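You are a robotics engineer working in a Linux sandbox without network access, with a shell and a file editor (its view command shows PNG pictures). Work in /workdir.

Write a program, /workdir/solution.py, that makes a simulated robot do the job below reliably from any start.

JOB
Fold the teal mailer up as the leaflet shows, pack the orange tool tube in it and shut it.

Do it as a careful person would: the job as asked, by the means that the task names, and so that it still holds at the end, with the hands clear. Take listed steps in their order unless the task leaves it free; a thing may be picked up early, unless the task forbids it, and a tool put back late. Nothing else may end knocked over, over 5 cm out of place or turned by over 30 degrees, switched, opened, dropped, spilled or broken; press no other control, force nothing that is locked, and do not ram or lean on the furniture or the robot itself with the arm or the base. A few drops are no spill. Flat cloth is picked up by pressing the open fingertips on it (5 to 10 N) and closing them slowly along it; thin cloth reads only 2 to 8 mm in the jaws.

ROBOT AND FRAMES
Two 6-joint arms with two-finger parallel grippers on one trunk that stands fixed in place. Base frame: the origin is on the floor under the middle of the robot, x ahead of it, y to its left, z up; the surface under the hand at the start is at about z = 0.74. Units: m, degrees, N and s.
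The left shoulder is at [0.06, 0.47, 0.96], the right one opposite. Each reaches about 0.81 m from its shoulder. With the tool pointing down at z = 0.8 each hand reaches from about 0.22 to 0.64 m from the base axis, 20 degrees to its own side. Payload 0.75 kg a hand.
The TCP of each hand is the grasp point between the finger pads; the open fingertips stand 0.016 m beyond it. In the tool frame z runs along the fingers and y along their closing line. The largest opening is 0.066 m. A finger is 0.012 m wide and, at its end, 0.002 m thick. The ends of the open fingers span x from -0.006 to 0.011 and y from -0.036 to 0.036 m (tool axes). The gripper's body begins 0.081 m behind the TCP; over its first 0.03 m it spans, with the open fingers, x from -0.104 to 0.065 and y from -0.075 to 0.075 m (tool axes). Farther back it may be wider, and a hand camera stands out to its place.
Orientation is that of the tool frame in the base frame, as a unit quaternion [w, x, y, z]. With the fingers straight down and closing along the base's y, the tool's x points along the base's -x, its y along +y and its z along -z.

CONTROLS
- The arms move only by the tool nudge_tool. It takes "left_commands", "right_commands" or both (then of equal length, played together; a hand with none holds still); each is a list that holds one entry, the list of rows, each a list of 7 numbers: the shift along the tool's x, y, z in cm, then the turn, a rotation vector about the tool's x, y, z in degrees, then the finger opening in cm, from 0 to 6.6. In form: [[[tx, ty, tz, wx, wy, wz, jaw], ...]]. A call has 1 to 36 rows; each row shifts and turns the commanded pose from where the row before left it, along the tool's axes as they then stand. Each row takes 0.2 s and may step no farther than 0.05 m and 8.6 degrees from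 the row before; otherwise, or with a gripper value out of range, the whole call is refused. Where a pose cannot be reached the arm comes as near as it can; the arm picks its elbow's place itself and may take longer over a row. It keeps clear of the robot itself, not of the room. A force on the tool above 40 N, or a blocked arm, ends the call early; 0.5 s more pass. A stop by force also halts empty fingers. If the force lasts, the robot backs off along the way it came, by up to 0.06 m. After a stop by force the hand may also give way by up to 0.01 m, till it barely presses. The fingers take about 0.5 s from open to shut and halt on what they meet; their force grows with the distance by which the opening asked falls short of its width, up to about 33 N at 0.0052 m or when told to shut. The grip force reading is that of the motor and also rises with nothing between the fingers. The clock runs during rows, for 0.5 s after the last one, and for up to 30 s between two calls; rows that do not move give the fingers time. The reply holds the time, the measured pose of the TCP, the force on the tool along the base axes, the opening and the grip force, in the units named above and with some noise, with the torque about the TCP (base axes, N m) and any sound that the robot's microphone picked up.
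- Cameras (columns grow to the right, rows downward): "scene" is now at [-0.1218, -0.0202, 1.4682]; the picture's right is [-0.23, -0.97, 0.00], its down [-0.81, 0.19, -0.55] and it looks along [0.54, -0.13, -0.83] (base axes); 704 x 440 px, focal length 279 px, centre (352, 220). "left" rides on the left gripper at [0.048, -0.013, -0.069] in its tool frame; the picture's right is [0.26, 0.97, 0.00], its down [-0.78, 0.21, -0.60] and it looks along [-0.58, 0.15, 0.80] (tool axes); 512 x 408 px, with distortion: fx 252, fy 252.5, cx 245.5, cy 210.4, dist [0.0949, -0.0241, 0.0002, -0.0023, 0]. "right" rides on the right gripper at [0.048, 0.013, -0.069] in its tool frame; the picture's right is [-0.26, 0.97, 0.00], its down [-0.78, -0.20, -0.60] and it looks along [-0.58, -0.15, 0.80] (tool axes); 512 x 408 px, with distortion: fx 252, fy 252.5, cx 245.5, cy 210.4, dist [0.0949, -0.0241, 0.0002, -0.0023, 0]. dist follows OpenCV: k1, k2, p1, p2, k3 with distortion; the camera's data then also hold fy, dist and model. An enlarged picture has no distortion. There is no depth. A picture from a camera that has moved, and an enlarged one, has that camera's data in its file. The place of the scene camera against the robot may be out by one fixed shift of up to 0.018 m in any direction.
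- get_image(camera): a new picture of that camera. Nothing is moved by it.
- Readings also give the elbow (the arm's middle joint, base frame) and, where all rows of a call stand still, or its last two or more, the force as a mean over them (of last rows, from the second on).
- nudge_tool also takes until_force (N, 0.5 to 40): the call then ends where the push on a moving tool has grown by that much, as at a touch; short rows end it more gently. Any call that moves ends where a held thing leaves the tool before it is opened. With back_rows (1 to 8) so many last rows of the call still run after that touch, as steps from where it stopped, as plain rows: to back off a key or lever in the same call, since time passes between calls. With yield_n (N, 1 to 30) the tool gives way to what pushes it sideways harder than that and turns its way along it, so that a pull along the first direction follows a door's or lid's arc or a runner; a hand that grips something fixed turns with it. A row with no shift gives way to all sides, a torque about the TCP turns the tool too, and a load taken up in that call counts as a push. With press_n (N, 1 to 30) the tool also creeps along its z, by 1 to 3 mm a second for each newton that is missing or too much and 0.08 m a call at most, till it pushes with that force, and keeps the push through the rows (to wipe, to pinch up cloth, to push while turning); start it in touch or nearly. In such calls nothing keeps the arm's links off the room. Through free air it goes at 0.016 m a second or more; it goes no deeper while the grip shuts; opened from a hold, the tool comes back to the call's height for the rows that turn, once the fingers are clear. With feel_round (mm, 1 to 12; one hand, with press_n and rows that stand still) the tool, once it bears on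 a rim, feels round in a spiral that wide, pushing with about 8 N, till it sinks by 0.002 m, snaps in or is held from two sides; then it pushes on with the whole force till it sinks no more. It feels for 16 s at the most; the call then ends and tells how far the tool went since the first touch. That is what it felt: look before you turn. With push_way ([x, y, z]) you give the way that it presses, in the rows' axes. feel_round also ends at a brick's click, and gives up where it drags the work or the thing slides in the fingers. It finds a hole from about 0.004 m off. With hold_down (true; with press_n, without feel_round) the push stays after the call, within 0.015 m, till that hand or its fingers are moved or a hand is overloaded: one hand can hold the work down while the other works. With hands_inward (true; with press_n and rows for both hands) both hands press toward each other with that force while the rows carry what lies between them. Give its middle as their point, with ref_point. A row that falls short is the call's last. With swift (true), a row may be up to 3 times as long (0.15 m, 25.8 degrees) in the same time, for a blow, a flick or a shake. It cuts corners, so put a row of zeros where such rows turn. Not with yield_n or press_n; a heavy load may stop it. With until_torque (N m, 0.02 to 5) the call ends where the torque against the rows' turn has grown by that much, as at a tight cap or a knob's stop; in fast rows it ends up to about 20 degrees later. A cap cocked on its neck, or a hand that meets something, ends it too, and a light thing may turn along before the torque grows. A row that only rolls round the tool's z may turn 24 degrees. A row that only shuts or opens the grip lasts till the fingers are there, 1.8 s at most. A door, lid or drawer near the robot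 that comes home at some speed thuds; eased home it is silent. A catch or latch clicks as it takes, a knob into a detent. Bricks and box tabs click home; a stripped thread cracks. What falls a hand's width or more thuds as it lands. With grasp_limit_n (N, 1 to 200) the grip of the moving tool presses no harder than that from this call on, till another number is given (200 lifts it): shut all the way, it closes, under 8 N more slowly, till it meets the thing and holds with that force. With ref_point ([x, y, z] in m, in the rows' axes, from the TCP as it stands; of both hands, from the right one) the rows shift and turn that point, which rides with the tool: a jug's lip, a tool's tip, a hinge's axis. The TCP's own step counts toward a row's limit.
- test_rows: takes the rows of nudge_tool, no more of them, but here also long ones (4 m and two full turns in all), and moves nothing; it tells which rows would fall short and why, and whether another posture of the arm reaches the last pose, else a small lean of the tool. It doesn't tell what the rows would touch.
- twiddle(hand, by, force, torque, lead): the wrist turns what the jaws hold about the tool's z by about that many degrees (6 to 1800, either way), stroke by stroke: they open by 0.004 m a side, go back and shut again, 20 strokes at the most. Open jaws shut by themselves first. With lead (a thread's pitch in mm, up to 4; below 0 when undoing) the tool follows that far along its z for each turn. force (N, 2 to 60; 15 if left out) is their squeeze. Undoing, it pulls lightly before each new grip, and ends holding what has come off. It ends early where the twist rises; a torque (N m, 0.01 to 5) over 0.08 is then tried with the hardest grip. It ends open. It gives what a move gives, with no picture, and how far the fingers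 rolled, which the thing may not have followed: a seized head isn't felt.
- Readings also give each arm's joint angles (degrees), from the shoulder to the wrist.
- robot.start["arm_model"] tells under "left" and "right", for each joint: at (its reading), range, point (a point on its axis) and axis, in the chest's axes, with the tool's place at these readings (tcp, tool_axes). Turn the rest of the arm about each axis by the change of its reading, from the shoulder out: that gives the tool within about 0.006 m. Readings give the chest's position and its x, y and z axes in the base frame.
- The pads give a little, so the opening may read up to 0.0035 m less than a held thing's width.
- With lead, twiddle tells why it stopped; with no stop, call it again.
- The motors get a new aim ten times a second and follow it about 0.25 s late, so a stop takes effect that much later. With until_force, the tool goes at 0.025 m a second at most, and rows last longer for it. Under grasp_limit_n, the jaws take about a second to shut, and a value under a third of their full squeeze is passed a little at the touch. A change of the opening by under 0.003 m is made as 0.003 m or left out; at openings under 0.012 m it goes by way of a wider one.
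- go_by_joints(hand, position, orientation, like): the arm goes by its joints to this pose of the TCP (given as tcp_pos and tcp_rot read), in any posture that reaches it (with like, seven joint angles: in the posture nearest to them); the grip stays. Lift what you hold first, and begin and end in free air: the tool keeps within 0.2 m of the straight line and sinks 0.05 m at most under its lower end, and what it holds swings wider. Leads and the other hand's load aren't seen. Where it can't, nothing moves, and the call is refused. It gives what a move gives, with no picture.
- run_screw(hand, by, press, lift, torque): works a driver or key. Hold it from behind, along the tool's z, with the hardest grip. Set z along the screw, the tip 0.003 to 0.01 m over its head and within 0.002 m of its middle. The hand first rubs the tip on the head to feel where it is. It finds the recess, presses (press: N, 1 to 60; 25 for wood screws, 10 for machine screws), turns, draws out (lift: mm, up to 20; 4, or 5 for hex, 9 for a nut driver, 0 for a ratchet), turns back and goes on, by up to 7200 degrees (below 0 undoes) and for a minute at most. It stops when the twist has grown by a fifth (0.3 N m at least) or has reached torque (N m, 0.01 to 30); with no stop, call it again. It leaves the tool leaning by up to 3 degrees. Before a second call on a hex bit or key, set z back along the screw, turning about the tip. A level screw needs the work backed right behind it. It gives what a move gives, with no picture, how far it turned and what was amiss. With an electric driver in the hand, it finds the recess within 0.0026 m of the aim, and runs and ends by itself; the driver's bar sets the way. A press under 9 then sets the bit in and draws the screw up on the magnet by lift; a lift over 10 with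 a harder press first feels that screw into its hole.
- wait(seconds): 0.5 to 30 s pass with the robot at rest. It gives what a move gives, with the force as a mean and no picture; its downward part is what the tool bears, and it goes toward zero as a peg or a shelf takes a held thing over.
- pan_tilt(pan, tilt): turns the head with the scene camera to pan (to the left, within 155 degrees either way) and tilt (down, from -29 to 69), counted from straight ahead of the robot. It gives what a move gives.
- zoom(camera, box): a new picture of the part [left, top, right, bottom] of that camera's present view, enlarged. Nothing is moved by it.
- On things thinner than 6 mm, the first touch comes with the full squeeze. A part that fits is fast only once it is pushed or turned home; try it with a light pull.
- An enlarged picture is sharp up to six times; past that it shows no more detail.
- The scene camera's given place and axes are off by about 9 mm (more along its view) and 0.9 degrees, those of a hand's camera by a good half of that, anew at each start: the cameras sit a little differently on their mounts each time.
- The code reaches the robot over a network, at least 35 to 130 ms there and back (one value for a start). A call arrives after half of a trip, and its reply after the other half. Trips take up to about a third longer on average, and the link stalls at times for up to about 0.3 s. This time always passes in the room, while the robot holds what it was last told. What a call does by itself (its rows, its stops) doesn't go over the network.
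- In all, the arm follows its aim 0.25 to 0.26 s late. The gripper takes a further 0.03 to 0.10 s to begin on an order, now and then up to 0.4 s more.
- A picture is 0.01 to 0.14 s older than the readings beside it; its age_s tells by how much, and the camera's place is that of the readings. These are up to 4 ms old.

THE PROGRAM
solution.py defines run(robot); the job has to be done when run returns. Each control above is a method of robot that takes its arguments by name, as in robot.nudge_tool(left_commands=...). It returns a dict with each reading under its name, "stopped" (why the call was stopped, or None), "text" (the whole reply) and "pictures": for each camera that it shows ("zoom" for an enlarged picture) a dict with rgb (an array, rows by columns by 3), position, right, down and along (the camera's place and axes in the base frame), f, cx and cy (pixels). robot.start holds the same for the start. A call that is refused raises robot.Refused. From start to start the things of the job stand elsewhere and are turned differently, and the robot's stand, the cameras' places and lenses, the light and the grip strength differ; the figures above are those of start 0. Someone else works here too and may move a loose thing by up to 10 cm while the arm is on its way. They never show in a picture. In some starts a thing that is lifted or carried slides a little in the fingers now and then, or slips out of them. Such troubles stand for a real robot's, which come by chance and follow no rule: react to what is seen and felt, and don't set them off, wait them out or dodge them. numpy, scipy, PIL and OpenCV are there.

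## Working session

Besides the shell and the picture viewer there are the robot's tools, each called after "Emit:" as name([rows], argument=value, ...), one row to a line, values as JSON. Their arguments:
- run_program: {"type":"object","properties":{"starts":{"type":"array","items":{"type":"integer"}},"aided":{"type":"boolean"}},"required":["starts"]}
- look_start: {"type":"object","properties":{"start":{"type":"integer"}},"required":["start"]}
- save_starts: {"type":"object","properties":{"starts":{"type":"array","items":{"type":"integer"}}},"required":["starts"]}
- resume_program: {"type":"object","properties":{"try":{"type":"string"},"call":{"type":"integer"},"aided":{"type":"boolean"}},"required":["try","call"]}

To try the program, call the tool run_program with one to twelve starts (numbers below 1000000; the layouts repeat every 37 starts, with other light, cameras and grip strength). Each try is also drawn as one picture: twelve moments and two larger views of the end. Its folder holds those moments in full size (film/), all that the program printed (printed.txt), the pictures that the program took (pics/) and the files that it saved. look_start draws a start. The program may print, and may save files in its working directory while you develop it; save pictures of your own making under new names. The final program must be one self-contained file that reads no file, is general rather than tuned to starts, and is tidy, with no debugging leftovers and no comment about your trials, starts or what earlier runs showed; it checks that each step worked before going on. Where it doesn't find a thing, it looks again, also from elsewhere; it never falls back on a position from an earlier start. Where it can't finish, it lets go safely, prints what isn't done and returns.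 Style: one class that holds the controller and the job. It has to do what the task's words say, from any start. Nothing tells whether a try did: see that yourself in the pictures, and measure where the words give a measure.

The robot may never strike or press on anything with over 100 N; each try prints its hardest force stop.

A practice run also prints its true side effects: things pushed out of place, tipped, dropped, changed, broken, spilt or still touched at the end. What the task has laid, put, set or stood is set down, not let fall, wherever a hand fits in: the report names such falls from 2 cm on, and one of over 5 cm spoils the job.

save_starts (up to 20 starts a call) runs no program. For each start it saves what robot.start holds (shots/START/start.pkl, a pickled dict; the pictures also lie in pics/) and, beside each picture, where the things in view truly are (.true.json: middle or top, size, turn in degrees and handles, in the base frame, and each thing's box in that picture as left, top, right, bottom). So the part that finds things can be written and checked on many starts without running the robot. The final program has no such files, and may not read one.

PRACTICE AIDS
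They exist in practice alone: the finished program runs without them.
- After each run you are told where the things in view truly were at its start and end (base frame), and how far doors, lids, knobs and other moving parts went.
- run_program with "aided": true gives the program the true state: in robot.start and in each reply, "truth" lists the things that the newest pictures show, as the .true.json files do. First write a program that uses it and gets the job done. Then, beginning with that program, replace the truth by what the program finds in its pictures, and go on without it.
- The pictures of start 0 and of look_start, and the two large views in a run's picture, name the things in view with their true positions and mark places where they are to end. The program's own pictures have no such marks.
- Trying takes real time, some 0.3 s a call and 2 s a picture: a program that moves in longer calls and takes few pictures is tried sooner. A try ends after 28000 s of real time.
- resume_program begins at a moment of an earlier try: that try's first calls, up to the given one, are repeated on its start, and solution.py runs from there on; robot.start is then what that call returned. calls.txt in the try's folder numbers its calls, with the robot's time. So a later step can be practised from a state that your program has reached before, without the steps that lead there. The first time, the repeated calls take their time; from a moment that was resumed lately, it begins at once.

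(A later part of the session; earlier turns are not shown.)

```bash
cd /workdir && cat job.py && cat build.py && cat harness.py
```

```text
from ops import *


class Job(Ops):
    def __init__(self, robot):
        self.robot, self.reply = robot, robot.start
        self.fault = dict(left=np.zeros(18), right=np.zeros(18), scene=np.zeros(6))
        self.sights, self.places, self.wide, self.pan = [], [], None, None
        self.jaw = {h: self.width(h) for h in SIDE}
        self.sent, self.goal, self.push, self.drift, self.trim = {}, {}, {}, {}, {}
        self.origin, self.axes, self.angles = np.array([0.3, 0, TABLE]), np.eye(3), dict(FLAT)
        self.end = 1      # -1 mirrors the waypoints from the back of the mailer to its front
        self.tube = self.gap = self.foot = self.wood = self.parking = None
        self.calibrated = self.packed = False
        self.overfold = dict(back=149, front=150)      # how far each end wall is pressed over
        self.stands = dict(back=0, front=0)            # and where it stood after that
        self.holder = None                             # the hand that holds the mailer down
        self.clicks, self.tabs, self.tries = 0, Counter(), Counter()
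        self.resync()

    # ------------------------------------------------------------- the job

    def survey(self):
        for hand in SIDE:
            self.jump(hand, self.home(hand, REST))
        self.find_blank(range(-180, 180, 5))
        self.calibrate((WIDE_VIEWS, UPRIGHT))
        self.study_bench()
        self.parking = np.array([0.49, min(self.gap + 0.24, 0.41), TABLE])

    def refine(self):
        self.calibrate((WIDE_VIEWS + CLOSE_VIEWS, UPRIGHT), (FLIPPED_VIEWS, -UPRIGHT))
        self.calibrated = True

    def lane(self, edge, least):
        """The y nearest the middle at which a finger prying at this edge keeps off the gap in the bench."""
        return min((y for y in np.arange(least, 0.1, 0.002) if not -0.016 < self.gap - y - edge < 0.025), key=abs)

    def placing(self, x, y, slack=1):
        """The step that slides the mailer to this place, or None if it lies there."""
        if (np.abs(self.misplaced(x, y)) > slack * np.array([10, 6, 3])).any():
            return 'slide the mailer', lambda: self.slide(x, y), ()

    def next_step(self):
        """What to do next, going by the last look: its name, its action and the creases that it may move."""
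        angles = self.angles
        if not self.packed:
            self.find_tube()
            u, v, _ = np.abs(1000 * (self.tube[0] - self.origin) @ self.axes)
            if all(map(self.rolled, SIDE)) and u < 45 and v < 30:
                if v > 5.5 and self.tries['centre the tube'] < 3:
                    return 'centre the tube', self.centre_tube, ()
                self.packed = True
            elif np.linalg.norm(self.tube[0] - self.parking) > 0.03:
                return 'put the tube aside', self.park_tube, ()
        for end, x in (('back', np.clip(self.foot - 0.285, 0.28, 0.345)), ('front', 0.42)):
            if self.stands[end] < (83 if end == 'back' else 85):
                return (self.placing(x, self.lane(0.144, -0.03)) or (not self.calibrated and ('measure the arms', self.refine, ()))
                        or (f'raise the {end} wall', lambda: self.fold_wall(end), (end + ' wall', f'left {end} ear', f'right {end} ear')))
        home = 0.385, self.lane(0.2065, max(self.gap - 0.27, 0))
        for hand, end in product(SIDE, ENDS):
            wall, ear = end + ' wall', f'{hand} {end} ear'
            if angles[ear] < 80 and angles[hand + ' outer'] < 25:
                name = f'ease the {wall} for the {ear}'
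                if not 74 < angles[wall] < 89.5 and self.tries[name] < 4:
                    to = 95 if angles[wall] < 84 else 78 - 12 * self.tries[name]
                    return self.placing(*home, 1.5) or (name, lambda: self.nudge_wall(end, to), (wall,))
                return self.placing(*home, 1.5) or (f'fold the {ear}', lambda: self.fold_ear(hand, end), (ear,))
        for hand in SIDE:
            if self.rolled(hand) and self.tabs[hand] < 2 and self.tries[f'latch the {hand} side'] < 3:
                return self.placing(*home, 3) or (f'latch the {hand} side', lambda: self.fold_side(hand), (hand,))
            if not self.rolled(hand):
                name, tried = f'bring the back wall upright for the {hand} side', self.tries[f'fold the {hand} side']
                if step := self.placing(*home, 3 if tried else 1.3 if hand == 'left' else 2):
                    return step
                if angles['back wall'] < (84 if tried else 85.5) and self.tries[name] < min(2 + tried, 5):
                    return name, lambda: self.nudge_wall('back', 94), ('back wall',)
                return f'fold the {hand} side', lambda: self.fold_side(hand), (hand,)
        for hand in SIDE:
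            if angles[hand + ' wing'] < 85 and angles['lid'] < 20:
                return self.placing(*home, 2.5) or (f'fold the {hand} wing', lambda: self.fold_wing(hand), (hand + ' wing', hand))
        if not self.packed:
            return self.placing(*home, 2.5) or ('pack the tube', self.pack_tube, ())
        if angles['lid'] < 88:
            return self.placing(*home, 2.5) or ('shut the lid', self.shut_lid, ('lid',))

    def work(self):
        while step := self.next_step():
            name, act, creases = step
            self.tries[name] += 1
            self.note('STEP ' + name)
            if self.tries[name] > (16 if name == 'slide the mailer' else 5):
                raise RuntimeError(f'could not {name}')
            try:
                act()
            except (RuntimeError, self.robot.Refused) as trouble:
                print(f'While trying to {name}: {trouble}')
                self.back_off()
            self.end = 1
            self.look(*creases)
            self.note('DONE')


def run(robot):
    job = Job(robot)
    try:
        job.survey()
        job.work()
        print('The mailer is folded, packed and shut.')
    except (RuntimeError, robot.Refused) as trouble:
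        print(f'The job is not finished: {trouble}.')
        job.back_off()
"""merge ctl/see/ops/job into the one-class file final.py"""
import re,ast,sys
HEAD='''"""Fold the teal mailer, pack the orange tube in it and shut it.

The arms are first measured against the flat blank. From then on a model of the card's panels is fitted to a new picture
after every step, and the next step is chosen from what that shows. Each crease is bent so far past its angle that it
springs back to it.
"""
from collections import Counter
from itertools import product

import cv2
import numpy as np
from scipy.ndimage import map_coordinates
from scipy.optimize import least_squares
from scipy.spatial.transform import Rotation
'''
def parts(f):
    s=open(f).read(); s=re.sub(r'^(from|import) .*\n','',s,flags=re.M)
    top,_,rest=re.split(r'^(class \w+.*:)\n',s,flags=re.M); body,_,tail=rest.partition('\n\ndef run(')
    return top.strip('\n'),body.strip('\n'),tail
(ct,cb,_),(st,sb,_),(ot,ob,_),(jt,jb,tail)=map(parts,('ctl.py','see.py','ops.py','job.py'))
cb=cb.replace('    DROOP = 1\n\n','').replace('self.DROOP * ','')
init,_,job=jb.partition('\n\n    # ---'); job='    # ---'+job
s=HEAD+'\n'+ct+'\n\n\n'+st+'\n'+ot+'\n\n\nclass Job:\n    """The two arms, the cameras, and the steps of the job."""\n\n'+'\n\n'.join((init,cb,sb,ob,job))+'\n\n\ndef run('+tail
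s=re.sub(r'^ *self\.(note|seen)\(.*\n','',s,flags=re.M)
ast.parse(s); open('final.py','w').write(s); print(len(s.split('\n')),'lines; longest',max(map(len,s.split('\n'))))
import sys,pickle,os,time,traceback; sys.path.insert(0,'/workdir')
import numpy as np
from job import *
import job,ops,see
np.set_printoptions(precision=3,suppress=True,linewidth=200)
ab=lambda k:''.join(w[0] for w in k.split())
def mine(n):
    n=n.replace('teal mailer ','')
    for a,b in(('outer wall','outer'),('wall top','top'),('inner wall','inner'),('lid wing','wing'),('tuck flap','tuck')): n=n.replace(a,b)
    return n
class Spy:
    """counts calls, keeps the last truth"""
    def __init__(s,robot,n=0): s.r=robot; s.start=robot.start; s.Refused=robot.Refused; s.n=n; s.T={}; s.pics=0; s.heard=''; s.t=0; s.log=open('log.txt','a',buffering=1); s.top=0
    def __getattr__(s,name):
        f=getattr(s.r,name)
        def call(**k):
            try: r=f(**k)
            except s.Refused as e: s.log.write(f'REFUSED {name} {e}\n'); raise
            finally: s.n+=1
            s.t=r.get('t',s.t)
            if r.get('pictures'): s.T={mine(t['name']):t for t in r.get('truth',[])}; s.pics+=1
            s.heard+=''.join(' '+l for l in r.get('text','').split('\n') if l.startswith('heard'))
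            for h in SIDE:
                F=np.array(r.get(h+'_contact_force',[0]))
                if np.linalg.norm(F)>31: s.log.write(f"#{s.n} {s.t:.0f}s FORCE {h[0]} {F.round().astype(int)}\n")
            if r.get('stopped') and 'left the tool' not in r['stopped']: s.log.write(f"STOP #{s.n} {r['stopped'][:150]}\n")
            return r
        return call
class Dev(Job):
    mock=False; qh=None; shots=True; until=None; only=None; view={}
    def out(s,t):
        if s.mock: print(t)
        else: s.robot.log.write(f'#{s.robot.n} {s.robot.t:.0f}s {t}{s.robot.heard}\n'); s.robot.heard=''
    def truth(s): return {mine(t['name']):t for t in s.robot.reply()['truth']} if s.mock else s.robot.T
    def offs(s,origin,axes):
        m=s.truth().get('teal mailer')
        return f" M{(1000*axes.T@(np.array(m['centre'])-origin)-[0,0,1.5]).round().astype(int)} {(m['yaw']+90-heading_of(axes)+180)%360-180:.0f} t{m['tilt']}" if m else ''
    def seen(s,best):
        T=s.truth(); A=best[1]; t=f"look {1000*best[0][0][0]:.0f} {1000*best[0][0][1]:.0f} {heading_of(best[0][1]):.0f} sh{share(best):.2f} n{sum(best[2].values()):.0f}"+s.offs(*best[0])+' |'
        for n in PANELS:
            tr=T.get(n,{}).get('now')
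            if abs(A[n])>4 or tr is not None and abs(tr)>4: t+=f" {ab(n)}={A[n]:.0f}"+(f"({tr:.0f})" if tr is not None and abs(tr-A[n])>1.5 else '' if tr is not None else '?')
        s.out(t)
    def note(s,tag,*a,shot=0):
        if tag.startswith('STEP') and s.until and s.until(s,tag[5:]): raise StopIteration
        if tag=='DONE':
            if not s.mock: s.save(f'c{s.robot.n}')
            return
        if s.only and tag not in s.only and not tag.startswith('STEP'): return
        t=f"{tag} {' '.join(f'{x:.1f}' for x in a)}"
        if tag=='tube':
            x=s.truth().get('orange tool tube')
            if x: t+=f" true {1000*x['centre'][0]:.0f} {1000*x['centre'][1]:.0f} {x['yaw']:.0f} z{1000*x['centre'][2]-740:.0f} t{x['tilt']}"
        if shot and s.shots or s.mock:
            if not s.mock:
                tips=[s.true_tip(h)[0] for h in SIDE]; P=[s.origin+s.axes@c for c in block((-.06,-.09,0),(.06,.09,.05))]+[p+d for p in tips if np.linalg.norm(p-s.origin)<0.42 and p[2]<0.97 for d in block([-.03]*3,[.03]*3)]
                s.picture(np.array(P))
            t+=' | '+' '.join(f"{ab(k)}={x['now']:.0f}" for k,x in sorted(s.truth().items()) if k in PANELS and abs(x.get('now',0))>2.5)+' |'+s.offs(s.origin,s.axes)
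        for h in SIDE:
            if s.goal[h][0][2]>0.97 or abs(s.goal[h][0][1])>0.33 or tag in('tube','adjust','bench'): continue
            e=1000*s.axes.T@(s.true_tip(h)[0]-s.goal[h][0])
            if np.linalg.norm(e)>3.5: t+=f' {h[0]}err{e.round().astype(int)}'
        if s.mock:
            t+=' '+s.robot.report()+(' '+str(np.degrees(s.goal[s.qh][2]).round().astype(int)) if s.qh else '')
            if shot: s.robot.shot(tag,**s.view)
        s.out(t)
    def save(s,name):
        d={k:v for k,v in s.__dict__.items() if k not in('robot','until')}; d['sights']=[] if s.calibrated else s.sights; d['reply']={k:v for k,v in s.reply.items() if k!='pictures'}
        pickle.dump(d,open(name+'.pkl','wb'))
    @classmethod
    def load(k,robot,path):
        s=k.__new__(k); s.__dict__.update(pickle.load(open(path,'rb'))); s.robot=robot; return s
def go(robot,state=None,until=None,shots=True,before=None):
    """whole job, or from a saved state 'runs/NNN_startX/cN'"""
    r=Spy(robot,int(state.split('/c')[-1]) if state else 0); s=Dev.load(r,f'/workdir/{state}.pkl') if state else Dev(r); s.until=until; s.shots=shots
    try:
        if not state: s.survey(); s.note('DONE')
        if before: before(s)
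        s.work(); print('FINISHED',r.t)
    except StopIteration: print('until',r.n)
    except (RuntimeError,robot.Refused) as e: print('FAILED',e); s.back_off()
    print({k:v for k,v in s.tries.items() if v>1})
class MockDev(Dev):
    mock=True; DROOP=0
    def look(s,*c,**k):
        T=s.truth(); t=T['teal mailer']; s.origin=np.array([*t['centre'][:2],0.74]); s.axes=turn(Z,t['yaw']+90); s.angles.update({k:x['now'] for k,x in T.items() if 'now' in x})
    def spot_tube(s,near,lifted=0,axes=None):
        t=s.truth()['orange tool tube']; return (np.array([*t['centre'][:2],0.74]),turn(Z,t['yaw']))
    def find_tube(s): s.tube=s.spot_tube(0)
def mocked(view={},gap=0.218,foot=0.62,**kw):
    import mock
    r=mock.Mock(foot=foot,**kw); s=MockDev(r); s.view=view; s.gap=gap; s.foot=foot; s.parking=np.array([0.49,min(gap+.24,.41),.74]); s.calibrated=True
    for h in SIDE: s.jump(h,s.home(h,REST))
    s.look(); s.find_tube(); return s
def clearance(s,h,way,ang={},skip=(),near=None,other=True):
    """least gap (mm) of the hand at a waypoint to the things of the surrogate"""
    import mujoco
    r=s.robot; m=r.m
    if not hasattr(r,'d2'): r.d2=mujoco.MjData(m)
    d=r.d2; d.qpos[:]=r.d.qpos
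    try: q=s.solve(h,way[0],way[1],np.array([0,.5,1.3,0,1.5,0]) if near is None else near)
    except RuntimeError: return -99,'reach',None
    d.qpos[r.ai[h]:r.ai[h]+8]=[*q,way[2]/2000,way[2]/2000]
    for n,i in zip(r.N,r.qa):
        for k in(n,n.split(' ',1)[-1]):
            if k in ang: d.qpos[i]=np.radians(ang[k])
    mujoco.mj_kinematics(m,d); best=(40,'')
    for g in r.G[h]:
        for o in r.O+(r.G[OTHER[h]] if other else []):
            if 'finger' in r.names[g] and r.names[o] in skip: continue
            if r.names[o]!='table' and np.linalg.norm(d.geom_xpos[g]-d.geom_xpos[o])>m.geom_rbound[g]+m.geom_rbound[o]+0.04: continue
            e=1000*mujoco.mj_geomDistance(m,d,g,o,0.04,None)
            if 'finger' in r.names[g]: e=e*3+6
            if e<best[0] and e not in(0,6): best=(e,r.names[g].split()[1]+'|'+r.names[o])
    return round(best[0]),best[1],np.degrees(q).round().astype(int)
def leans(s,h,cases,azs,tilts,rolls,jaw=0,finger=0,n=6,skip=('floor',),other=False):
    res=[]
    for az in azs:
      for tilt in tilts:
        for roll in rolls:
            c=min((clearance(s,h,s.at(h,p,lean(az,tilt,roll),jaw,finger=finger),ang,skip,other=other) for p,ang in cases),key=lambda c:c[0])
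            if c[2] is not None and abs(c[2][[3,5]]).max()<160 and abs(c[2][4])>20 and c[2][2]>45: res.append((c[0],az,tilt,roll,c[1],c[2]))
    res.sort(key=lambda r:-r[0])
    for r in res[:n]: print('  ',*r)
def best(s,h,cases,x0,jaw=0,finger=0,skip=('floor','table'),flip=False,n=250,sig=(12,4,15),other=False,q5=18):
    """local random search of (az,tilt,roll)"""
    rng=np.random.default_rng(0); near=np.array([0,.5,1.3,0,-20 if flip else 20,0])
    def f(x):
        c=min((clearance(s,h,s.at(h,p,lean(*x),jaw,finger=finger),ang,skip,near,other) for p,ang in cases),key=lambda c:c[0])
        if c[2] is None: return (-99,'',None)
        return (c[0]-max(0,abs(c[2][[3,5]]).max()-155)-2*max(0,q5-abs(c[2][4])),*c[1:])
    x=np.array(x0,float); b=f(x)
    for i in range(n):
        y=(x+rng.normal(size=3)*sig*rng.choice([.3,1,2])).round(); c=f(y)
        if c[0]>=b[0]: x,b=y,c
    print('  ',b[0],x.astype(int),*b[1:]); return x
```

```bash
cd /workdir && sed -n 103,300p ops.py
```

```text
            if (np.abs(miss) < [3, 2.5, 1]).all():
                break
            lead = np.clip(lead - miss, -16, 16)
            pose = poses[-1][0] + [*lead[:2] / 1000, 0], turn(Z, lead[2])
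            self.move({h: [press(h, pose)] for h in SIDE}, 30, 2)
        self.move({h: [(np.r_[self.true_tip(h)[0][:2], self.goal[h][0][2]], *self.stay(h)[1:])] for h in SIDE})
        self.let_go(*SIDE)

    def misplaced(self, x, y):
        return np.r_[1000 * (self.origin[:2] - [x, y]), heading_of(self.axes)]

    def pry(self, hand, hinge, length, top, R, near=UPRIGHT):
        """Push the lower finger against a flat panel's outer edge and carry that edge up by friction."""
        finger = np.sign(R[1, 1])

        def spot(r, z, inward=0, down=0):
            return self.at(hand, (hinge[0], hinge[1] + r, z), R, 66, (0, -inward, -down), finger)

        self.reach({hand: [spot(length + 10, 80), spot(length + 9, 10)]}, near=near)
        self.move({hand: [spot(length + 7, 2), spot(length + 6, -2, 0, 3)]}, 30, 2)
        z = self.where(hand, finger)[2]
        self.move({hand: [spot(length - 1.5, z - 0.8, 4, 1), spot(length - 1.5, z - 0.8, 9)]}, 20, 2)
        give, r = self.where(hand, finger)[1] - hinge[1] - length, length - 1.5      # the whole mailer gives a little
        self.note('pry', z, give, shot=1)
        arc = [(a, np.interp(a, [20, 50], [9, 3])) for a in (4, 9, 14, 20, *np.linspace(28, top, 4))]
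        self.move({hand: [spot(give + r * cos(a) + 1.5 * sin(a), z + 1.5 + r * sin(a) - 1.5 * cos(a), f * cos(a), f * sin(a))
                          for a, f in arc]}, 30, 5)
        self.note('pried', shot=1)
        self.move({hand: [spot((r + 12) * cos(top), (r + 12) * sin(top)), spot(length + 15, 25)]}, 80)

    # ------------------------------------------------------ the end walls

    def fork(self, hand, wall, r, v, behind, jaw=66, push=(0, 0, 0), lag=0):
        """The outer fingertip behind the wall at that angle, the hand reaching in from the side."""
        rise, swing = (np.interp(wall, (0, 20, 45, 75, 115, 140), row) for row in (
            (34, 28, 10, 0, 0, -5), (0, 3, 22, 30, 31, 32)))
        F = turn(-Y, wall)
        R = turn(-Y, wall - lag) @ turn(X, rise) @ turn(Z, -swing) @ lean(90, 90)
        return self.at(hand, np.array([56.5, 0, 1.5]) + F @ [r, v, -behind], R, jaw, F @ push, finger=1)

    def fold_wall(self, end):
        self.end = ENDS[end]
        self.hold('right', *(((-16, 10, 3), (0, 0, -168)) if end == 'back' else ((14, 22, 3), (40, 4, -3))))
        self.raise_wall('left', end + ' wall', f'left {end} ear')
        self.tip_wall('left')
        if self.stands[end]:
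            self.overfold[end] += min(1.5 * (88 - self.stands[end]), 5)
        self.press_wall('right', end + ' wall', self.overfold[end])
        self.look(end + ' wall', f'left {end} ear', f'right {end} ear')
        self.stands[end] = self.angles[end + ' wall']

    def raise_wall(self, hand, wall, ear):
        """Pry the ear up, lift the wall by it, then get a finger behind the wall itself and grip it."""
        way = lambda a, v, behind=2, r=42, jaw=66: self.fork(hand, a, r, v, behind, jaw, lag=min(a / 4, 5, 16 - a / 3))
        first = np.clip(self.angles[wall] - 8 + 1.1 * min(self.angles[ear], 0), 9, 55)
        if self.angles[wall] > 15:
            self.reach({hand: [way(first, 200, -50, 90), way(first, 165)]}, near=-UPRIGHT)
        else:
            if self.angles[ear] < 9:
                self.pry(hand, (78, 90.5), 53.5, 36, lean(90, 15))
                self.leave(hand, up=30)
                self.look(ear)
                if self.angles[ear] < 7:
                    raise RuntimeError(f'the {ear} did not come up')
            self.reach({hand: [way(0, 200, -60, 38), way(0, 165, -14, 38)]}, near=-UPRIGHT)
            self.move({hand: [way(0, 145, -5, 38), way(0, 120, -2, 38), way(0, 89, -1, 38)]}, 50, 1)
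            self.note('under', *self.where(hand, 1), shot=1)
            self.move({hand: [way(a, 88, r=38) for a in (10, 20, 30, 42)]}, 25, 3)
            self.note('up', *self.where(hand, 1), shot=1)
            self.move({hand: [way(20, 92)]}, 30)
        self.move({hand: [way(first, 96), way(first, 76)]}, 30, 1)
        self.note('in', *self.where(hand, 1), shot=1)
        arc = ((25, 76), (40, 76, 2, 42, 55), (55, 76, 2, 43, 32), (62, 76, 2, 43, 12))
        self.follow(hand, [way(*a) for a in arc if a[0] > first], rounds=2)
        self.note('arc', *self.where(hand, 1), shot=1)
        self.move({hand: [way(62, 76, 3, 43, 0)]}, hold=3, trim=0)
        self.note('grip', *self.where(hand), self.width(hand), shot=1)
        if self.width(hand) < 1:
            raise RuntimeError(f'the {wall} is not in the jaws')

    def tip_wall(self, hand):
        """Lead the gripped wall past the upright; the push toward its crease keeps the floor on the table."""
        def way(a):
            down, lag, drive = (np.interp(a, (55, 80, 100, 140), row) for row in ((2, 18, 20, 10), (-5, -8, -4, 8), (1, 4, 6, 10)))
            return self.fork(hand, a, 43, 77, 1.5, 0, (-down, 0, drive), lag)

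        holder = OTHER[hand]
        self.move({hand: [way(70), way(82)]}, 20, 1, 20)
        self.move({holder: [self.rise(holder, 1), self.rise(holder, 10)]}, 40)
        self.holder = None
        tip, R, _ = self.goal[holder]
        self.move({holder: [(tip + self.axes @ step, R, 0, 0 * Z) for step in ([-0.02, 0, 0.07], [-0.03, 0.18 * SIDE[holder], 0.1])]})
        self.leave(holder, up=10)
        self.note('alone', *self.where(hand), shot=1)
        self.move({hand: [way(a) for a in (95, 108, 122, 135)]}, 20, 1, 20)
        self.note('tipped', *self.where(hand), self.width(hand))

    def press_wall(self, hand, wall, most):
        """Take the tipped wall over from the other hand and press it so far that it springs back to upright."""
        def way(a, force=0, gap=0, r=43, pose=None):
            return self.at(hand, np.array([56.5, 0, 1.5]) + turn(-Y, a) @ [r, 22, -2 - gap], R, 0, -force * Z, pose=pose)

        other, R, force, dwell = OTHER[hand], lean(65, 20), 12 if wall == 'back wall' else 8, 0
        away = [self.fork(other, 135, 43, 77, 8, 16, lag=7), self.fork(other, 135, 85, 155, 8, 16, lag=7)]
        if self.width(other) < 1:
            raise RuntimeError(f'the {wall} has slipped from the jaws')
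        self.angles[wall] = 130
        self.look()
        self.reach({hand: [self.at(hand, (50, 170, 150), R), self.at(hand, (45, 22, 80), R), way(133, 0, 14)]})
        self.move({hand: [way(134), way(137, force + 2)]}, 30, 1)
        self.move({other: away}, 80)
        self.leave(other, up=30)
        self.angles[wall] = 142
        self.check_place(25, 12)
        pose = self.origin, self.axes
        for _ in range(10):
            self.move({hand: [way(most + 3, force, pose=pose)]}, 25, 6)
            self.check_place(25, 12)
            u, _, z = self.where(hand) - [56.5, 0, 1.5]
            r = np.hypot(u, z)
            short = most - np.degrees(np.arctan2(z, u) + 5.8 / r)      # the card's middle lies 5.8 mm under the fingertips' middle
            self.note('pressed', force, short, *self.where(hand), shot=1)
            dwell += short < 1.5
            if dwell == 4 or short < -12:
                break
            force = np.clip(force + 0.9 * np.clip(short, -4, 5), 3, 27)
        r = np.clip(r, 32, 43)
        self.move({hand: [way(135, 6, r=r), way(120, 2, r=r), way(100, r=r + 2), way(85), way(80, 0, 10)]}, 30)
        self.angles[wall] = 88
        self.move({hand: [self.at(hand, (85, 60, 70), R), self.at(hand, (85, 190, 130), R)]})
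        self.leave(hand, up=10)

    def nudge_wall(self, end, to):
        """Push a standing wall in or out to an angle; the crease's friction keeps part of that."""
        hand, now = 'left', self.angles[end + ' wall']
        R, side = turn(-Y, 84) @ turn(Z, -33) @ lean(90, 90), np.sign(to - now)

        def way(wall, v, r=40, push=0):
            F = turn(-Y, wall)
            return self.at(hand, np.array([56.5, 0, 1.5]) + F @ [r, v, -3 * side], R, 0, F @ Z * push * side)

        self.hold('right', (-12, 22, 3), (140, 7, 183))
        self.end, clear = ENDS[end], now - 24 * side
        self.reach({hand: [way(clear, 200, 125), way(clear, 140, 80)]}, near=-UPRIGHT)
        self.move({hand: [way(clear, 72)]}, 80)
        self.move({hand: [way(to, 72, push=3)]}, 30, 8)
        self.note('pushed', *self.where(hand), shot=1)
        self.move({hand: [way(now - 12 * side, 72)]}, 15)
        self.move({hand: [way(clear, 72), way(clear, 150, 85)]}, 80)
        self.leave(hand, up=30)
        self.let_go('right')

    def fold_ear(self, hand, end):
        """Sweep the ear inward with one finger, low down so that its wall stays put, then pinch it to the wall."""
        def way(n, v, jaw, r=24, wall=84, push=(0, 0, 0)):
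            F = turn(-Y, wall)
            R = turn(-Y, 85) @ turn(Z, -32) @ lean(90, 90)
            return self.at(hand, np.array([56.5, 0, 1.5]) + F @ [r, v, n], R, jaw, F @ push, -1)

        self.hold(OTHER[hand], (-12, 22, 3), (140, 7, 183))
        self.end, ear = ENDS[end], min(self.angles[f'{hand} {end} ear'], 0)
        back = 53 * sin(ear) - 14
        self.reach({hand: [way(0, 200, 0, 130), way(back, 180, 0, 80)]}, near=-UPRIGHT)
        self.move({hand: [way(back, 170, 0, 55), way(back, 90 + 38 * cos(ear), 0)]}, 100, 1)
        for a in ((back / 2, 130, 0), (4, 133, 14), (19, 127, 30), (29, 115, 42), (32, 100, 46), (30, 86, 44, 25), (22, 75, 36, 26)):
            self.move({hand: [way(*a)]}, 35, 1)
            self.note('sweep', shot=a[0] in (19, 32, 22))
        self.move({hand: [way(3, 75, 0, 26, 89, (0, -3, 0))]}, hold=3)
        self.note('pinched', *self.where(hand), self.width(hand), shot=1)
        self.move({hand: [way(22, 74, 36, 25, 89), way(26, 100, 36, 25, 89), way(24, 160, 36, 75)]}, 60)
        self.leave(hand, up=30)
        self.let_go(OTHER[hand])

    # ----------------------------------------------------- the side walls

    @staticmethod
    def astride(tilt, pitch):
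        """The tool across a side wall, leaning outward, its camera bracket toward the front."""
        return lean(90, tilt) @ turn(Y, pitch) @ turn(Z, 180)

    def roller(self, hand, outer, bend, r, push, s=42, tilt=None, jaw=None):
        """One fingertip on the side flap's last panel and the other behind its outer wall, at these crease angles."""
        way = lambda a: np.array([0, cos(a), sin(a)])
        hinge = np.array([-26, 93.5, 1.5])
        inner = hinge + 53.5 * way(outer) + 7 * way(outer + bend / 2) + s * way(outer + bend) - 2 * way(outer + bend + 90)
        if tilt is None:
            span = inner - (hinge + r * way(outer) - 2 * way(outer + 90))
            tilt, jaw = np.degrees(np.arctan2(span[2], -span[1])), np.linalg.norm(span) - 1.5
        return self.at(hand, inner, self.astride(max(tilt, 5), 11), jaw, (0, *push), finger=1)

    def fold_side(self, hand):
        self.hold(OTHER[hand], *FLOOR_HOLD)
        clicks = self.clicks
        if self.rolled(hand):
            self.reach({hand: [self.at(hand, (-26, v, z), self.astride(5, 11), 30) for v, z in ((190, 130), (90, 75))]}, near=-UPRIGHT)
            self.move({hand: [self.at(hand, (-26, 90, 23), self.astride(5, 11), 30)]}, 60)
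        else:
            self.tabs[hand] = 0
```

```bash
cd /workdir && cat ctl.py
```

```text
from collections import Counter
from itertools import product

import numpy as np
from scipy.spatial.transform import Rotation

SIDE = {'left': 1, 'right': -1}
OTHER = {'left': 'right', 'right': 'left'}
TABLE = 0.74
TIP = np.array([0.0047, 0, 0.016])           # middle of the fingertips, tool frame
SERVO = np.array([130, 220, 250, 35, 125, 10.])   # joint stiffness, N m / rad
MOST_TRIM = np.radians([4, 2.5, 2, 7, 2.5, 5])
Q_LOW = np.radians([-175, -104, 2, -174, -105, -175])
Q_HIGH = np.radians([175, 70, 178, 174, 126, 175])
UPRIGHT = np.array([0, 0.5, 1.3, 0, 20, 0])       # picks the posture with the wrist bent downward
REST = np.radians([0, 0, 0, 0, 70, 0])
READ_SIGN = {'left': np.array([-1, 1, 1, -1, 1, -1]), 'right': np.ones(6)}
FLANGE = np.array([[0, 0, 1], [0, 1, 0], [-1, 0, 0.]])
X, Y, Z = np.eye(3)


def cos(deg):
    return np.cos(np.radians(deg))


def sin(deg):
    return np.sin(np.radians(deg))


def turn(axis, deg):
    return Rotation.from_rotvec(np.radians(deg) * np.asarray(axis, float)).as_matrix()


def rotvec(R):
    return Rotation.from_matrix(R).as_rotvec()


def lean(azimuth, tilt, roll=0):
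    """A tool pointing down, rolled about the vertical, whose body then leans toward an azimuth."""
    return turn([-sin(azimuth), cos(azimuth), 0], tilt) @ turn(Z, roll) @ np.diag([-1., 1, -1])


def along(deg):
    """The direction that leans so far from the upright toward the mailer's front."""
    return np.array([-sin(deg), 0, cos(deg)])


def shoulder(hand):
    return np.array([0.06, 0.47 * SIDE[hand], 0.96])


def forward(hand, q):
    """TCP position and axes, and each joint's axis and a point on it."""
    d = np.degrees(q)
    waist = turn(Z, d[0])
    upper = waist @ turn(Y, d[1])
    fore = upper @ turn(Y, d[2] - 90)
    twist = fore @ turn(X, d[3])
    bend = twist @ turn(Y, d[4])
    elbow = shoulder(hand) + upper @ [0.06, 0, 0.3]
    wrist = elbow + 0.3 * fore[:, 0]
    axes = np.array([Z, upper[:, 1], fore[:, 1], fore[:, 0], twist[:, 1], bend[:, 0]])
    points = np.array([shoulder(hand), shoulder(hand), elbow, wrist, wrist, wrist])
    return wrist + 0.2 * bend[:, 0], bend @ turn(X, d[5]) @ FLANGE, axes, points


def inverse(hand, p, R, near):
    """The joint angles nearest to `near` that put the TCP at p, R; None when out of reach."""
    w = p - 0.2 * R[:, 2] - shoulder(hand)
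    a, b, d, crook = np.hypot(0.06, 0.3), 0.3, np.linalg.norm(w), np.arctan2(0.06, 0.3)
    if d >= a + b:
        return None
    q1 = np.arctan2(w[1], w[0])
    q2 = np.arctan2(np.hypot(w[0], w[1]), w[2]) - np.arccos((a * a + d * d - b * b) / (2 * a * d)) - crook
    q3 = np.pi - np.arccos((a * a + b * b - d * d) / (2 * a * b)) + crook
    N = (turn(Z, np.degrees(q1)) @ turn(Y, np.degrees(q2 + q3) - 90)).T @ R @ FLANGE.T
    q4, q5, q6 = np.arctan2(N[1, 0], -N[2, 0]), np.arccos(np.clip(N[0, 0], -1, 1)), np.arctan2(N[0, 1], N[0, 2])
    both = [np.array([q1, q2, q3, q4, q5, q6]),
            np.array([q1, q2, q3, q4 - np.copysign(np.pi, q4), -q5, q6 - np.copysign(np.pi, q6)])]
    return min(both, key=lambda q: np.linalg.norm(q - near))


class Ctl:
    DROOP = 1

    # ------------------------------------------------------------------ arms

    def read(self, hand):
        w, x, y, z = self.reply[hand + '_tcp_rot']
        return np.array(self.reply[hand + '_tcp_pos']), Rotation.from_quat([x, y, z, w]).as_matrix()

    def joints(self, hand):
        q = np.radians(np.delete(self.reply[hand + '_joint angles'], 2)) * READ_SIGN[hand]
        fine = inverse(hand, *self.read(hand), q)
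        return q if fine is None or np.abs(fine - q).max() > 0.02 else fine

    @staticmethod
    def true_tcp(hand, q, fault):
        p, R = forward(hand, q + fault[:6])[:2]
        foot = Rotation.from_rotvec(fault[9:12]).as_matrix()
        return shoulder(hand) + fault[6:9] + foot @ (p - shoulder(hand)), foot @ R

    def true_tip(self, hand):
        p, R = self.true_tcp(hand, self.joints(hand), self.fault[hand])
        return p + R @ TIP, R

    def solve(self, hand, tip, R, near):
        """The joint readings at which the fingertips truly are at this pose; at the forearm's last twist the tool leans a little."""
        fault = self.fault[hand]
        foot = Rotation.from_rotvec(fault[9:12]).as_matrix()
        for _ in range(5):
            q = inverse(hand, shoulder(hand) + foot.T @ (tip - R @ TIP - fault[6:9] - shoulder(hand)), foot.T @ R, near)
            if q is None:
                break
            q -= fault[:6]
            if (Q_LOW < q).all() and (q < Q_HIGH).all():
                return q
            beyond = q[3] - np.clip(q[3], Q_LOW[3] + 0.02, Q_HIGH[3] - 0.02)
            R = self.true_tcp(hand, q + beyond * np.array([0, 0, 0, -1, 0, np.cos(q[4])]), fault)[1]
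        raise RuntimeError(f'the {hand} hand cannot reach {tip.round(3)}')

    def resync(self):
        """Take the measured poses as the commanded ones, as the robot does after a stop."""
        for h in SIDE:
            self.sent[h] = self.halted(h)
            self.relax(h)

    def relax(self, hand):
        """Let the hand's next move begin where it is, without a push."""
        self.goal[hand] = (*self.true_tip(hand), self.joints(hand))
        self.push[hand], self.drift[hand], self.trim[hand] = np.zeros(3), np.zeros(6), np.zeros(6)

    def sag(self, hand, q):
        """How far each joint hangs behind its aim from the arm's weight, and from friction."""
        _, R, axes, points = forward(hand, q)
        moment = 0.88 * (points[2] - points[0]) + 1.44 * (points[3] - points[0]) + 0.103 * R[:, 2] - 0.014 * R[:, 0]
        load = 9.81 * np.cross(axes[1], Z) @ moment
        return (self.DROOP * np.radians([-0.02, -0.175 * load, -0.35, 0.05, -0.17, -0.08]),
                np.radians([0.14, 0.52 + 0.075 * load, 0.42, 0.17, 0.18, 0.15]))

    def halted(self, hand):
        """The pose that the robot aims at after a stop."""
        q = self.joints(hand)
        return forward(hand, q + 0.67 * self.sag(hand, q)[0])[:2]

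    def command(self, hand, tip, q):
        """The pose to ask for, so that the soft, rubbing joints end at these angles and the fingertips push as wanted."""
        _, _, axes, points = forward(hand, q)
        droop, friction = self.sag(hand, q)
        give = np.cross(axes, tip - points) @ self.push[hand] / SERVO
        return forward(hand, q + self.trim[hand] + droop + self.drift[hand] * friction + give)[:2]

    def row(self, hand):
        (p0, R0), (p, R) = self.sent[hand], self.command(hand, *self.goal[hand][::2])
        step, twist = p - p0, np.degrees(rotvec(R0.T @ R))
        share = 1 / max(1, np.linalg.norm(step) / 0.049, np.linalg.norm(twist) / 8.5)
        self.sent[hand] = p0 + share * step, R0 @ turn(twist, share)
        return [float(a) for a in (*(100 * share * R0.T @ step), *(share * twist), self.jaw[hand] / 10)]

    def jump(self, hand, way, near=UPRIGHT):
        """Go by the joints; this also ties the commanded pose to a known one."""
        tip, R = way[:2]
        q = self.solve(hand, tip, R, near)
        self.drift[hand], self.push[hand], self.trim[hand] = np.sign(q - self.joints(hand)), np.zeros(3), np.zeros(6)
        aim = self.command(hand, tip, q)
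        x, y, z, w = map(float, Rotation.from_matrix(aim[1]).as_quat())
        like = np.insert(np.degrees(q) * READ_SIGN[hand], 2, 0)
        self.reply = self.robot.go_by_joints(hand=hand, position=[float(a) for a in aim[0]], orientation=[w, x, y, z],
                                             like=[float(a) for a in like])
        if self.reply['stopped']:
            self.resync()
            raise RuntimeError(self.reply['stopped'])
        self.sent[hand], self.goal[hand] = aim, (tip, R, q)

    def plan(self, ways, speed, spin):
        """Cut each hand's way into steps of one row: (tip, R, joints, jaw, the leg's last jaw, push)."""
        legs = {}
        for h, way in ways.items():
            last, legs[h] = (*self.goal[h][:2], self.jaw[h], self.push[h]), []
            for point in way:
                twist = np.degrees(rotvec(last[1].T @ point[1]))
                need = max(5000 * np.linalg.norm(point[0] - last[0]) / speed, 5 * np.linalg.norm(twist) / spin,
                           np.linalg.norm(point[3] - last[3]) / 6, abs(point[2] - last[2]) / 22, 1)
                legs[h].append([last, point, twist, int(np.ceil(need - 1e-6))])
                last = point
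        if len({len(leg) for leg in legs.values()}) == 1:
            for together in zip(*legs.values()):
                count = max(leg[3] for leg in together)
                for leg in together:
                    leg[3] = count
        steps = {h: [] for h in legs}
        for h in legs:
            q = self.goal[h][2]
            for a, b, twist, count in legs[h]:
                for k in np.arange(1, count + 1) / count:
                    tip, R = a[0] + (b[0] - a[0]) * k, a[1] @ turn(twist, k)
                    q = self.solve(h, tip, R, q)
                    steps[h].append((tip, R, q, a[2] + (b[2] - a[2]) * k, b[2], a[3] + (b[3] - a[3]) * k))
        return steps

    def move(self, ways, speed=150, hold=0, spin=33, trim=None, **options):
        """Lead the hands through their lists of waypoints, in step where the lists are equally long.

        With trim, that share of the present error is added to what the hands lean against a load; else that fades."""
        steps = self.plan(ways, speed, spin)
        total = max(map(len, steps.values())) + hold
        trims = {h: (self.trim[h], np.zeros(6) if trim is None else
                     np.clip(self.trim[h] + trim * (self.goal[h][2] - self.joints(h)), -MOST_TRIM, MOST_TRIM)) for h in steps}
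        first = 0
        while first < total:
            rows = {h: [] for h in steps}
            for h in steps:
                for i in range(first, min(first + 36, total)):
                    tip, R, q, jaw, last_jaw, self.push[h] = steps[h][min(i, len(steps[h]) - 1)]
                    self.drift[h] = np.clip(self.drift[h] + (q - self.goal[h][2]) / 0.002, -1, 1)
                    self.trim[h] = trims[h][0] + (trims[h][1] - trims[h][0]) * min(1, (i + 1) / min(len(steps[h]), 4))
                    self.goal[h] = tip, R, q
                    if abs(jaw - last_jaw) < 3.5 or jaw < 12 and last_jaw < self.jaw[h]:
                        self.jaw[h] = last_jaw
                    elif abs(jaw - self.jaw[h]) > 3.5 and jaw >= 12:
                        self.jaw[h] = jaw
                    rows[h].append(self.row(h))
            self.reply = self.robot.nudge_tool(**{h + '_commands': [r] for h, r in rows.items()}, **options)
            stop = self.reply['stopped']
            self.clicks += self.reply['text'].partition('heard:')[2].count('click')
            if not stop:
                first += 36
            elif 'left the tool' in stop:      # card that springs off a finger counts as a lost hold: go on from there
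                first += int(stop.split()[3]) - 1
                total = max(total, first + 2)
                for h in SIDE:
                    self.sent[h] = self.halted(h)
                    steps.setdefault(h, [(*self.goal[h], self.jaw[h], self.jaw[h], self.push[h])])
                    trims.setdefault(h, (self.trim[h], self.trim[h]))
            else:
                self.resync()
                raise RuntimeError(stop)

    def stay(self, hand):
        return *self.goal[hand][:2], self.jaw[hand], self.push[hand]

    def miss(self, hand):
        return 1000 * np.linalg.norm(self.true_tip(hand)[0] - self.goal[hand][0])

    def width(self, hand):
        return 1000 * self.reply[hand + '_grip_width']

    def within_reach(self, hand, way, near=UPRIGHT):
        """Whether the hand can follow a way without stretching the arm or coming to a joint's end."""
        joints = [near]
        try:
            for point in way:
                joints.append(self.solve(hand, *point[:2], joints[-1]))
        except RuntimeError:
            return False
        joints = np.degrees(joints[1:])
        return joints[:, 2].min() > 35 and np.abs(joints[:, 3:]).max() < 165 and np.abs(np.diff(joints, axis=0)).max() < 110

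    def follow(self, hand, way, speed=40, rounds=3):
        """Follow waypoints one call at a time, making up for what the load bends the arm."""
        for point in way:
            self.move({hand: [point]}, speed, 1, 25, trim=0.8)
        for _ in range(rounds):
            if self.miss(hand) > 1.5:
                self.move({hand: [self.stay(hand)]}, hold=1, trim=0.8)

    def base(self, hand, p, R, jaw=0):
        flip = np.diag([1., SIDE[hand], 1])
        return flip @ p + TABLE * Z, flip @ R @ flip, jaw, np.zeros(3)

    def home(self, hand, q):
        """The hand's resting place out at its own side, with the wrist as in these joint angles."""
        p, R = self.true_tcp(hand, np.r_[np.radians([-15 * SIDE[hand], -5, 112]), q[3:]], self.fault[hand])
        return p + R @ TIP, R, self.jaw[hand], np.zeros(3)

    def rise(self, hand, mm, way=Z):
        tip, R, _ = self.goal[hand]
        return tip + way * mm / 1000, R, self.jaw[hand], np.zeros(3)

    def reach(self, ways, speed=150, near=UPRIGHT):
        """Take up each hand's posture out at its own side, then bring it in along its way."""
        for h, way in ways.items():
            q = self.solve(h, *way[-1][:2], near)
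            for point in way[::-1]:
                q = self.solve(h, *point[:2], q)
            try:
                self.jump(h, self.home(h, q), q)
            except self.robot.Refused:
                self.jump(h, self.home(h, REST))
                self.jump(h, self.home(h, q), q)
        self.move(ways, speed, 1)

    def leave(self, *hands, up=70, way=Z):
        self.move({h: [self.rise(h, up, way), self.home(h, self.goal[h][2])] for h in hands})

    # ------------------------------------------------------ the mailer's frame

    def at(self, hand, p, R, jaw=0, push=(0, 0, 0), finger=0, pose=None):
        """A waypoint in the mailer's frame (mm), written for the left hand and mirrored for the right.

        p is where the middle of the fingertips goes, or with finger = +-1 the tip on that side of the tool's y."""
        origin, axes = pose or (self.origin, self.axes)
        frame = axes * [self.end, SIDE[hand], 1]
        p = np.array(p, float) - R[:, 1] * finger * (jaw / 2 + 1.5)
        return origin + frame @ p / 1000, frame @ R * [1, self.end * SIDE[hand], 1], jaw, frame @ push

    def where(self, hand, finger=0):
        """The measured place of a fingertip, in the terms of at()."""
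        tip, R = self.true_tip(hand)
        across = R[:, 1] * finger * self.end * SIDE[hand] * (self.width(hand) / 2 + 1.5)
        return (1000 * (tip - self.origin) + across) @ self.axes * [self.end, SIDE[hand], 1]
```

```bash
cd /workdir && grep -n -A22 'STEP raise the back wall' runs/067_start15/log.txt | cut -c1-190 | head -50; ls runs/067_start15/*.pkl | head; for s in 10 14 17; do grep -A60 'STEP raise the back wall' runs/067_start$s/log.txt | grep -E 'tipped|pressed|look' | cut -c1-150 | head -16; echo; done
```

```text
25:#91 146s STEP raise the back wall 
26-#94 157s look 347 -0 0 sh0.92 n223 M[-3 -3  0] -0 t0 |
27-#98 162s look 348 0 0 sh0.92 n246 M[-4 -2 -1] -0 t0 |
28-#103 172s pry 1.3 -3.5 |  | M[-4 -5  0] -1 t0 lerr[ 3 -2  3]
29-#105 176s pried  | lbe=40 | M[-4 -6  0] -2 t0 lerr[ 3 -1  3]
30-#108 180s look 348 -3 -1 sh0.93 n272 M[-4 -2 -1] -1 t0 | lbe=16
31-#112 190s under 97.7 93.8 1.9 | lbe=34 | M[-3 -3  0] -1 t0 lerr[ 3  5 -1]
32-#114 193s up 90.8 95.2 20.3 | bw=28 lbe=24 | M[-4 -2  1] -1 t1 lerr[ 5  6 -5]
33-#117 197s in 100.7 80.9 3.3 | bw=13 lbe=27 | M[-4 -2  0] -1 t0 lerr[ 2  5 -3]
34-#123 205s arc 79.3 77.5 38.4 | bw=59 fw=4 lbe=18 | M[-2 -4  4] -2 t4 rerr[ 0 -4  4]
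35-#125 206s grip 77.6 74.4 40.4 2.6 | bw=62 fw=4 lbe=13 | M[-1 -5  4] -3 t3 rerr[ 1 -4  4]
36-#130 216s alone 50.3 80.9 36.2 | bw=91 lbe=6 | M[-13   0   0] -3 t0 lerr[-12   4  -8]
37-#131 219s tipped 27.7 81.6 27.8 2.1 lerr[ 2  4 -4]
38-#132 219s look 337 0 -4 sh0.81 n226 M[-3 -2 -1] -0 t0 | bw=128(130) lbe=16(0) rw=-12(0)
39-#138 234s look 331 -1 -5 sh0.90 n309 M[-2 -3 -1] 0 t0 | bw=138 lbe=-6 rbe=-7
40-#140 237s look 323 -10 -5 sh0.03 n12 M[-51  12  -1] -15 t0 | bw=136(98) lbe=-9(3) rbe=-6(-0)
41-#142 237s look 320 -36 -46 sh0.08 n27 M[-67  -7   0] 25 t0 | bw=134(96) lbe=-7(3) lo=-5(0) rbe=-13(-0)
42-#145 243s look 332 -7 -3 sh0.05 n9 M[-71  12  -1] -22 t0 | bw=75(80) rbe=37(-0)
43-#147 243s look 370 48 34 sh0.10 n20 M[-112   28    0] -59 t0 | bw=82(80) lbe=20?
44-#148 243s look 264 11 -25 sh0.89 n128 M[-1 -3  0] 0 t0 | bw=79
45-#149 243s tube 489.0 407.0 -124.0 66.5 true 486 402 -126 z13 t0
46-#149 243s STEP slide the mailer 
47-#150 243s look 264 10 -25 sh0.92 n197 M[-1 -3  0] -0 t0 | bw=79
runs/067_start15/c148.pkl
runs/067_start15/c150.pkl
runs/067_start15/c152.pkl
runs/067_start15/c154.pkl
runs/067_start15/c156.pkl
runs/067_start15/c158.pkl
runs/067_start15/c160.pkl
runs/067_start15/c162.pkl
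runs/067_start15/c164.pkl
runs/067_start15/c166.pkl
#92 153s look 344 3 -1 sh0.87 n145 M[ 1 -1  1] -0 t0 |
#96 157s look 344 3 -1 sh0.89 n172 M[1 0 0] -0 t0 |
#106 175s look 342 -2 -2 sh0.86 n202 M[ 2 -1 -1] 0 t0 | lbe=13
#130 214s tipped 24.3 77.6 31.7 2.2
#131 214s look 332 3 -4 sh0.74 n199 M[ 2 -1 -1] 0 t0 | bw=128 lbe=13(0)
#137 229s look 331 2 -4 sh0.68 n232 M[ 2 -1 -1] 0 t0 | bw=143 lbe=13(-19) rbe=-18
#139 231s look 331 2 -4 sh0.70 n226 M[ 2 -1 -1] 0 t0 | bw=148 lbe=13(-29) rbe=-29
#140 231s pressed 12.0 0.5 24.1 21.7 28.1 | bw=149 lbe=-30 rbe=-30 | M[ 2 -1  0] 0 t0 rerr[5 0 5]
#142 234s look 331 2 -4 sh0.72 n225 M[ 2 -1 -1] 0 t0 | bw=149 lbe=13(-36) rbe=-36
#143 234s pressed 12.4 -1.4 23.2 21.6 27.0 | bw=151 lbe=-37 rbe=-37 | M[ 2 -1  0] 0 t0 rerr[4 0 4]
#145 236s look 331 2 -4 sh0.72 n222 M[ 2 -1  0] 0 t0 | bw=152(153) lbe=13(-46) rbe=-44(-46)
#146 236s pressed 11.1 -4.0 22.3 21.6 25.4 | bw=153 lbe=-46 rbe=-46 | M[ 2 -1  0] 0 t0
#148 238s look 331 1 -4 sh0.73 n217 M[ 1  0 -1] 0 t0 | bw=153(155) lbe=13(-55) rbe=-53(-55)
#149 238s pressed 7.6 -6.3 21.4 21.4 24.0 | bw=155 lbe=-55 rbe=-55 | M[1 0 0] 0 t0
#153 246s look 323 1 -6 sh0.84 n185 M[1 0 0] -0 t0 | bw=92 lbe=-24? rbe=-28(-26)
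#154 246s look 323 2 -6 sh0.85 n187 M[1 0 0] -0 t0 | bw=92 lbe=-24? rbe=-28(-26)

#91 156s look 307 -0 0 sh0.90 n167 M[ 3 -1  1] -0 t0 |
#95 160s look 307 -0 0 sh0.90 n199 M[ 3 -1 -1] -0 t0 |
#105 178s look 308 -2 -1 sh0.90 n215 M[ 2 -1  0] -0 t0 | lbe=15
#129 219s tipped 23.9 76.3 34.3 2.2
#130 219s look 300 2 -2 sh0.86 n213 M[ 3  0 -1] 0 t0 | bw=129 lbe=15(0)
#136 234s look 299 2 -2 sh0.82 n250 M[ 4  0 -1] -1 t0 | bw=145 lbe=15(-24) rbe=-22
#138 236s look 300 1 -2 sh0.76 n226 M[ 3  0 -1] -1 t0 | bw=149 lbe=15(-32) rbe=-31
#139 236s pressed 12.0 -1.0 27.4 23.1 25.0 | bw=150 lbe=-32 rbe=-32 | M[3 0 0] -1 t0 rerr[ 8 -1  2]
#141 239s look 299 1 -2 sh0.78 n217 M[ 4  0 -1] -1 t0 | bw=150 lbe=15(-40) rbe=-39
#142 239s pressed 11.1 -2.5 26.9 23.2 24.2 | bw=151 lbe=-40 rbe=-40 | M[4 0 0] -1 t0 rerr[ 7 -1  1]
#144 241s look 299 1 -2 sh0.78 n204 M[ 3  0 -1] -1 t0 | bw=152 lbe=15(-44) rbe=-44
#145 241s pressed 8.8 -3.6 26.5 23.2 23.6 | bw=152 lbe=-45 rbe=-45 | M[3 0 0] -1 t0 rerr[ 7 -2  0]
#147 244s look 298 1 -2 sh0.77 n183 M[ 3 -1 -1] -1 t0 | bw=152 lbe=15(-46) rbe=-46
#148 244s pressed 5.6 -4.1 26.2 23.3 23.3 | bw=153 lbe=-46 rbe=-46 | M[ 3 -1  0] -1 t0 rerr[ 5 -2  0]
#152 251s look 290 1 -4 sh0.90 n243 M[3 0 0] -0 t0 | bw=91 lbe=-24? rbe=-24
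#153 251s look 291 1 -4 sh0.91 n242 M[2 0 0] -0 t0 | bw=91 lbe=-24? rbe=-24

#92 146s look 346 0 -0 sh0.93 n235 M[ 1 -1  1] -1 t0 |
#96 150s look 346 0 -0 sh0.92 n256 M[ 1 -1  0] -1 t0 |
#106 167s look 346 -2 -1 sh0.92 n282 M[ 1 -1 -1] 0 t0 | lbe=14
#130 205s tipped 28.2 81.5 28.3 2.2 lerr[ 2  4 -4]
#131 205s look 337 0 -3 sh0.81 n272 M[ 1 -1 -1] -1 t0 | bw=130 lbe=14(0)
#137 219s look 332 -1 -4 sh0.86 n325 M[ 1 -1 -1] 0 t0 | bw=138 lbe=-6 rbe=-6
#139 222s look 326 -2 -5 sh0.88 n318 M[ 1 -1 -1] -0 t0 | bw=141 lbe=-13 rbe=-12
#140 222s pressed 12.0 7.1 33.5 23.7 26.9 | bw=142 lbe=-13 rbe=-12 | M[ 1 -1  0] -0 t0 rerr[ 8 -3  3]
#142 224s look 324 -3 -5 sh0.89 n315 M[ 1 -1 -1] -0 t0 | bw=142 lbe=-17 rbe=-15
#143 224s pressed 16.5 5.4 32.8 23.7 26.1 | bw=143 lbe=-16 rbe=-15 | M[ 1 -1  0] -0 t0 rerr[ 6 -4  3]
#145 226s look 324 -3 -5 sh0.87 n311 M[ 1 -1 -1] -0 t0 | bw=144 lbe=-21 rbe=-20
#146 226s pressed 21.0 3.5 32.4 23.9 25.1 | bw=145 lbe=-21 rbe=-20 | M[ 1 -1  0] -0 t0 rerr[ 5 -4  2]
#148 228s look 323 -3 -5 sh0.88 n311 M[ 1 -2 -1] -0 t0 | bw=146 lbe=-24 rbe=-24
#149 228s pressed 24.1 1.8 31.7 24.0 24.4 | bw=147 lbe=-24 rbe=-24 | M[ 1 -2  0] -0 t0 rerr[ 4 -5  1]
#151 231s look 323 -4 -5 sh0.88 n308 M[ 1 -1 -1] -0 t0 | bw=147 lbe=-28 rbe=-27
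#152 231s pressed 25.8 0.5 31.5 23.8 23.6 | bw=148 lbe=-28 rbe=-28 | M[ 1 -1  0] -0 t0 rerr[ 3 -5  0]
```

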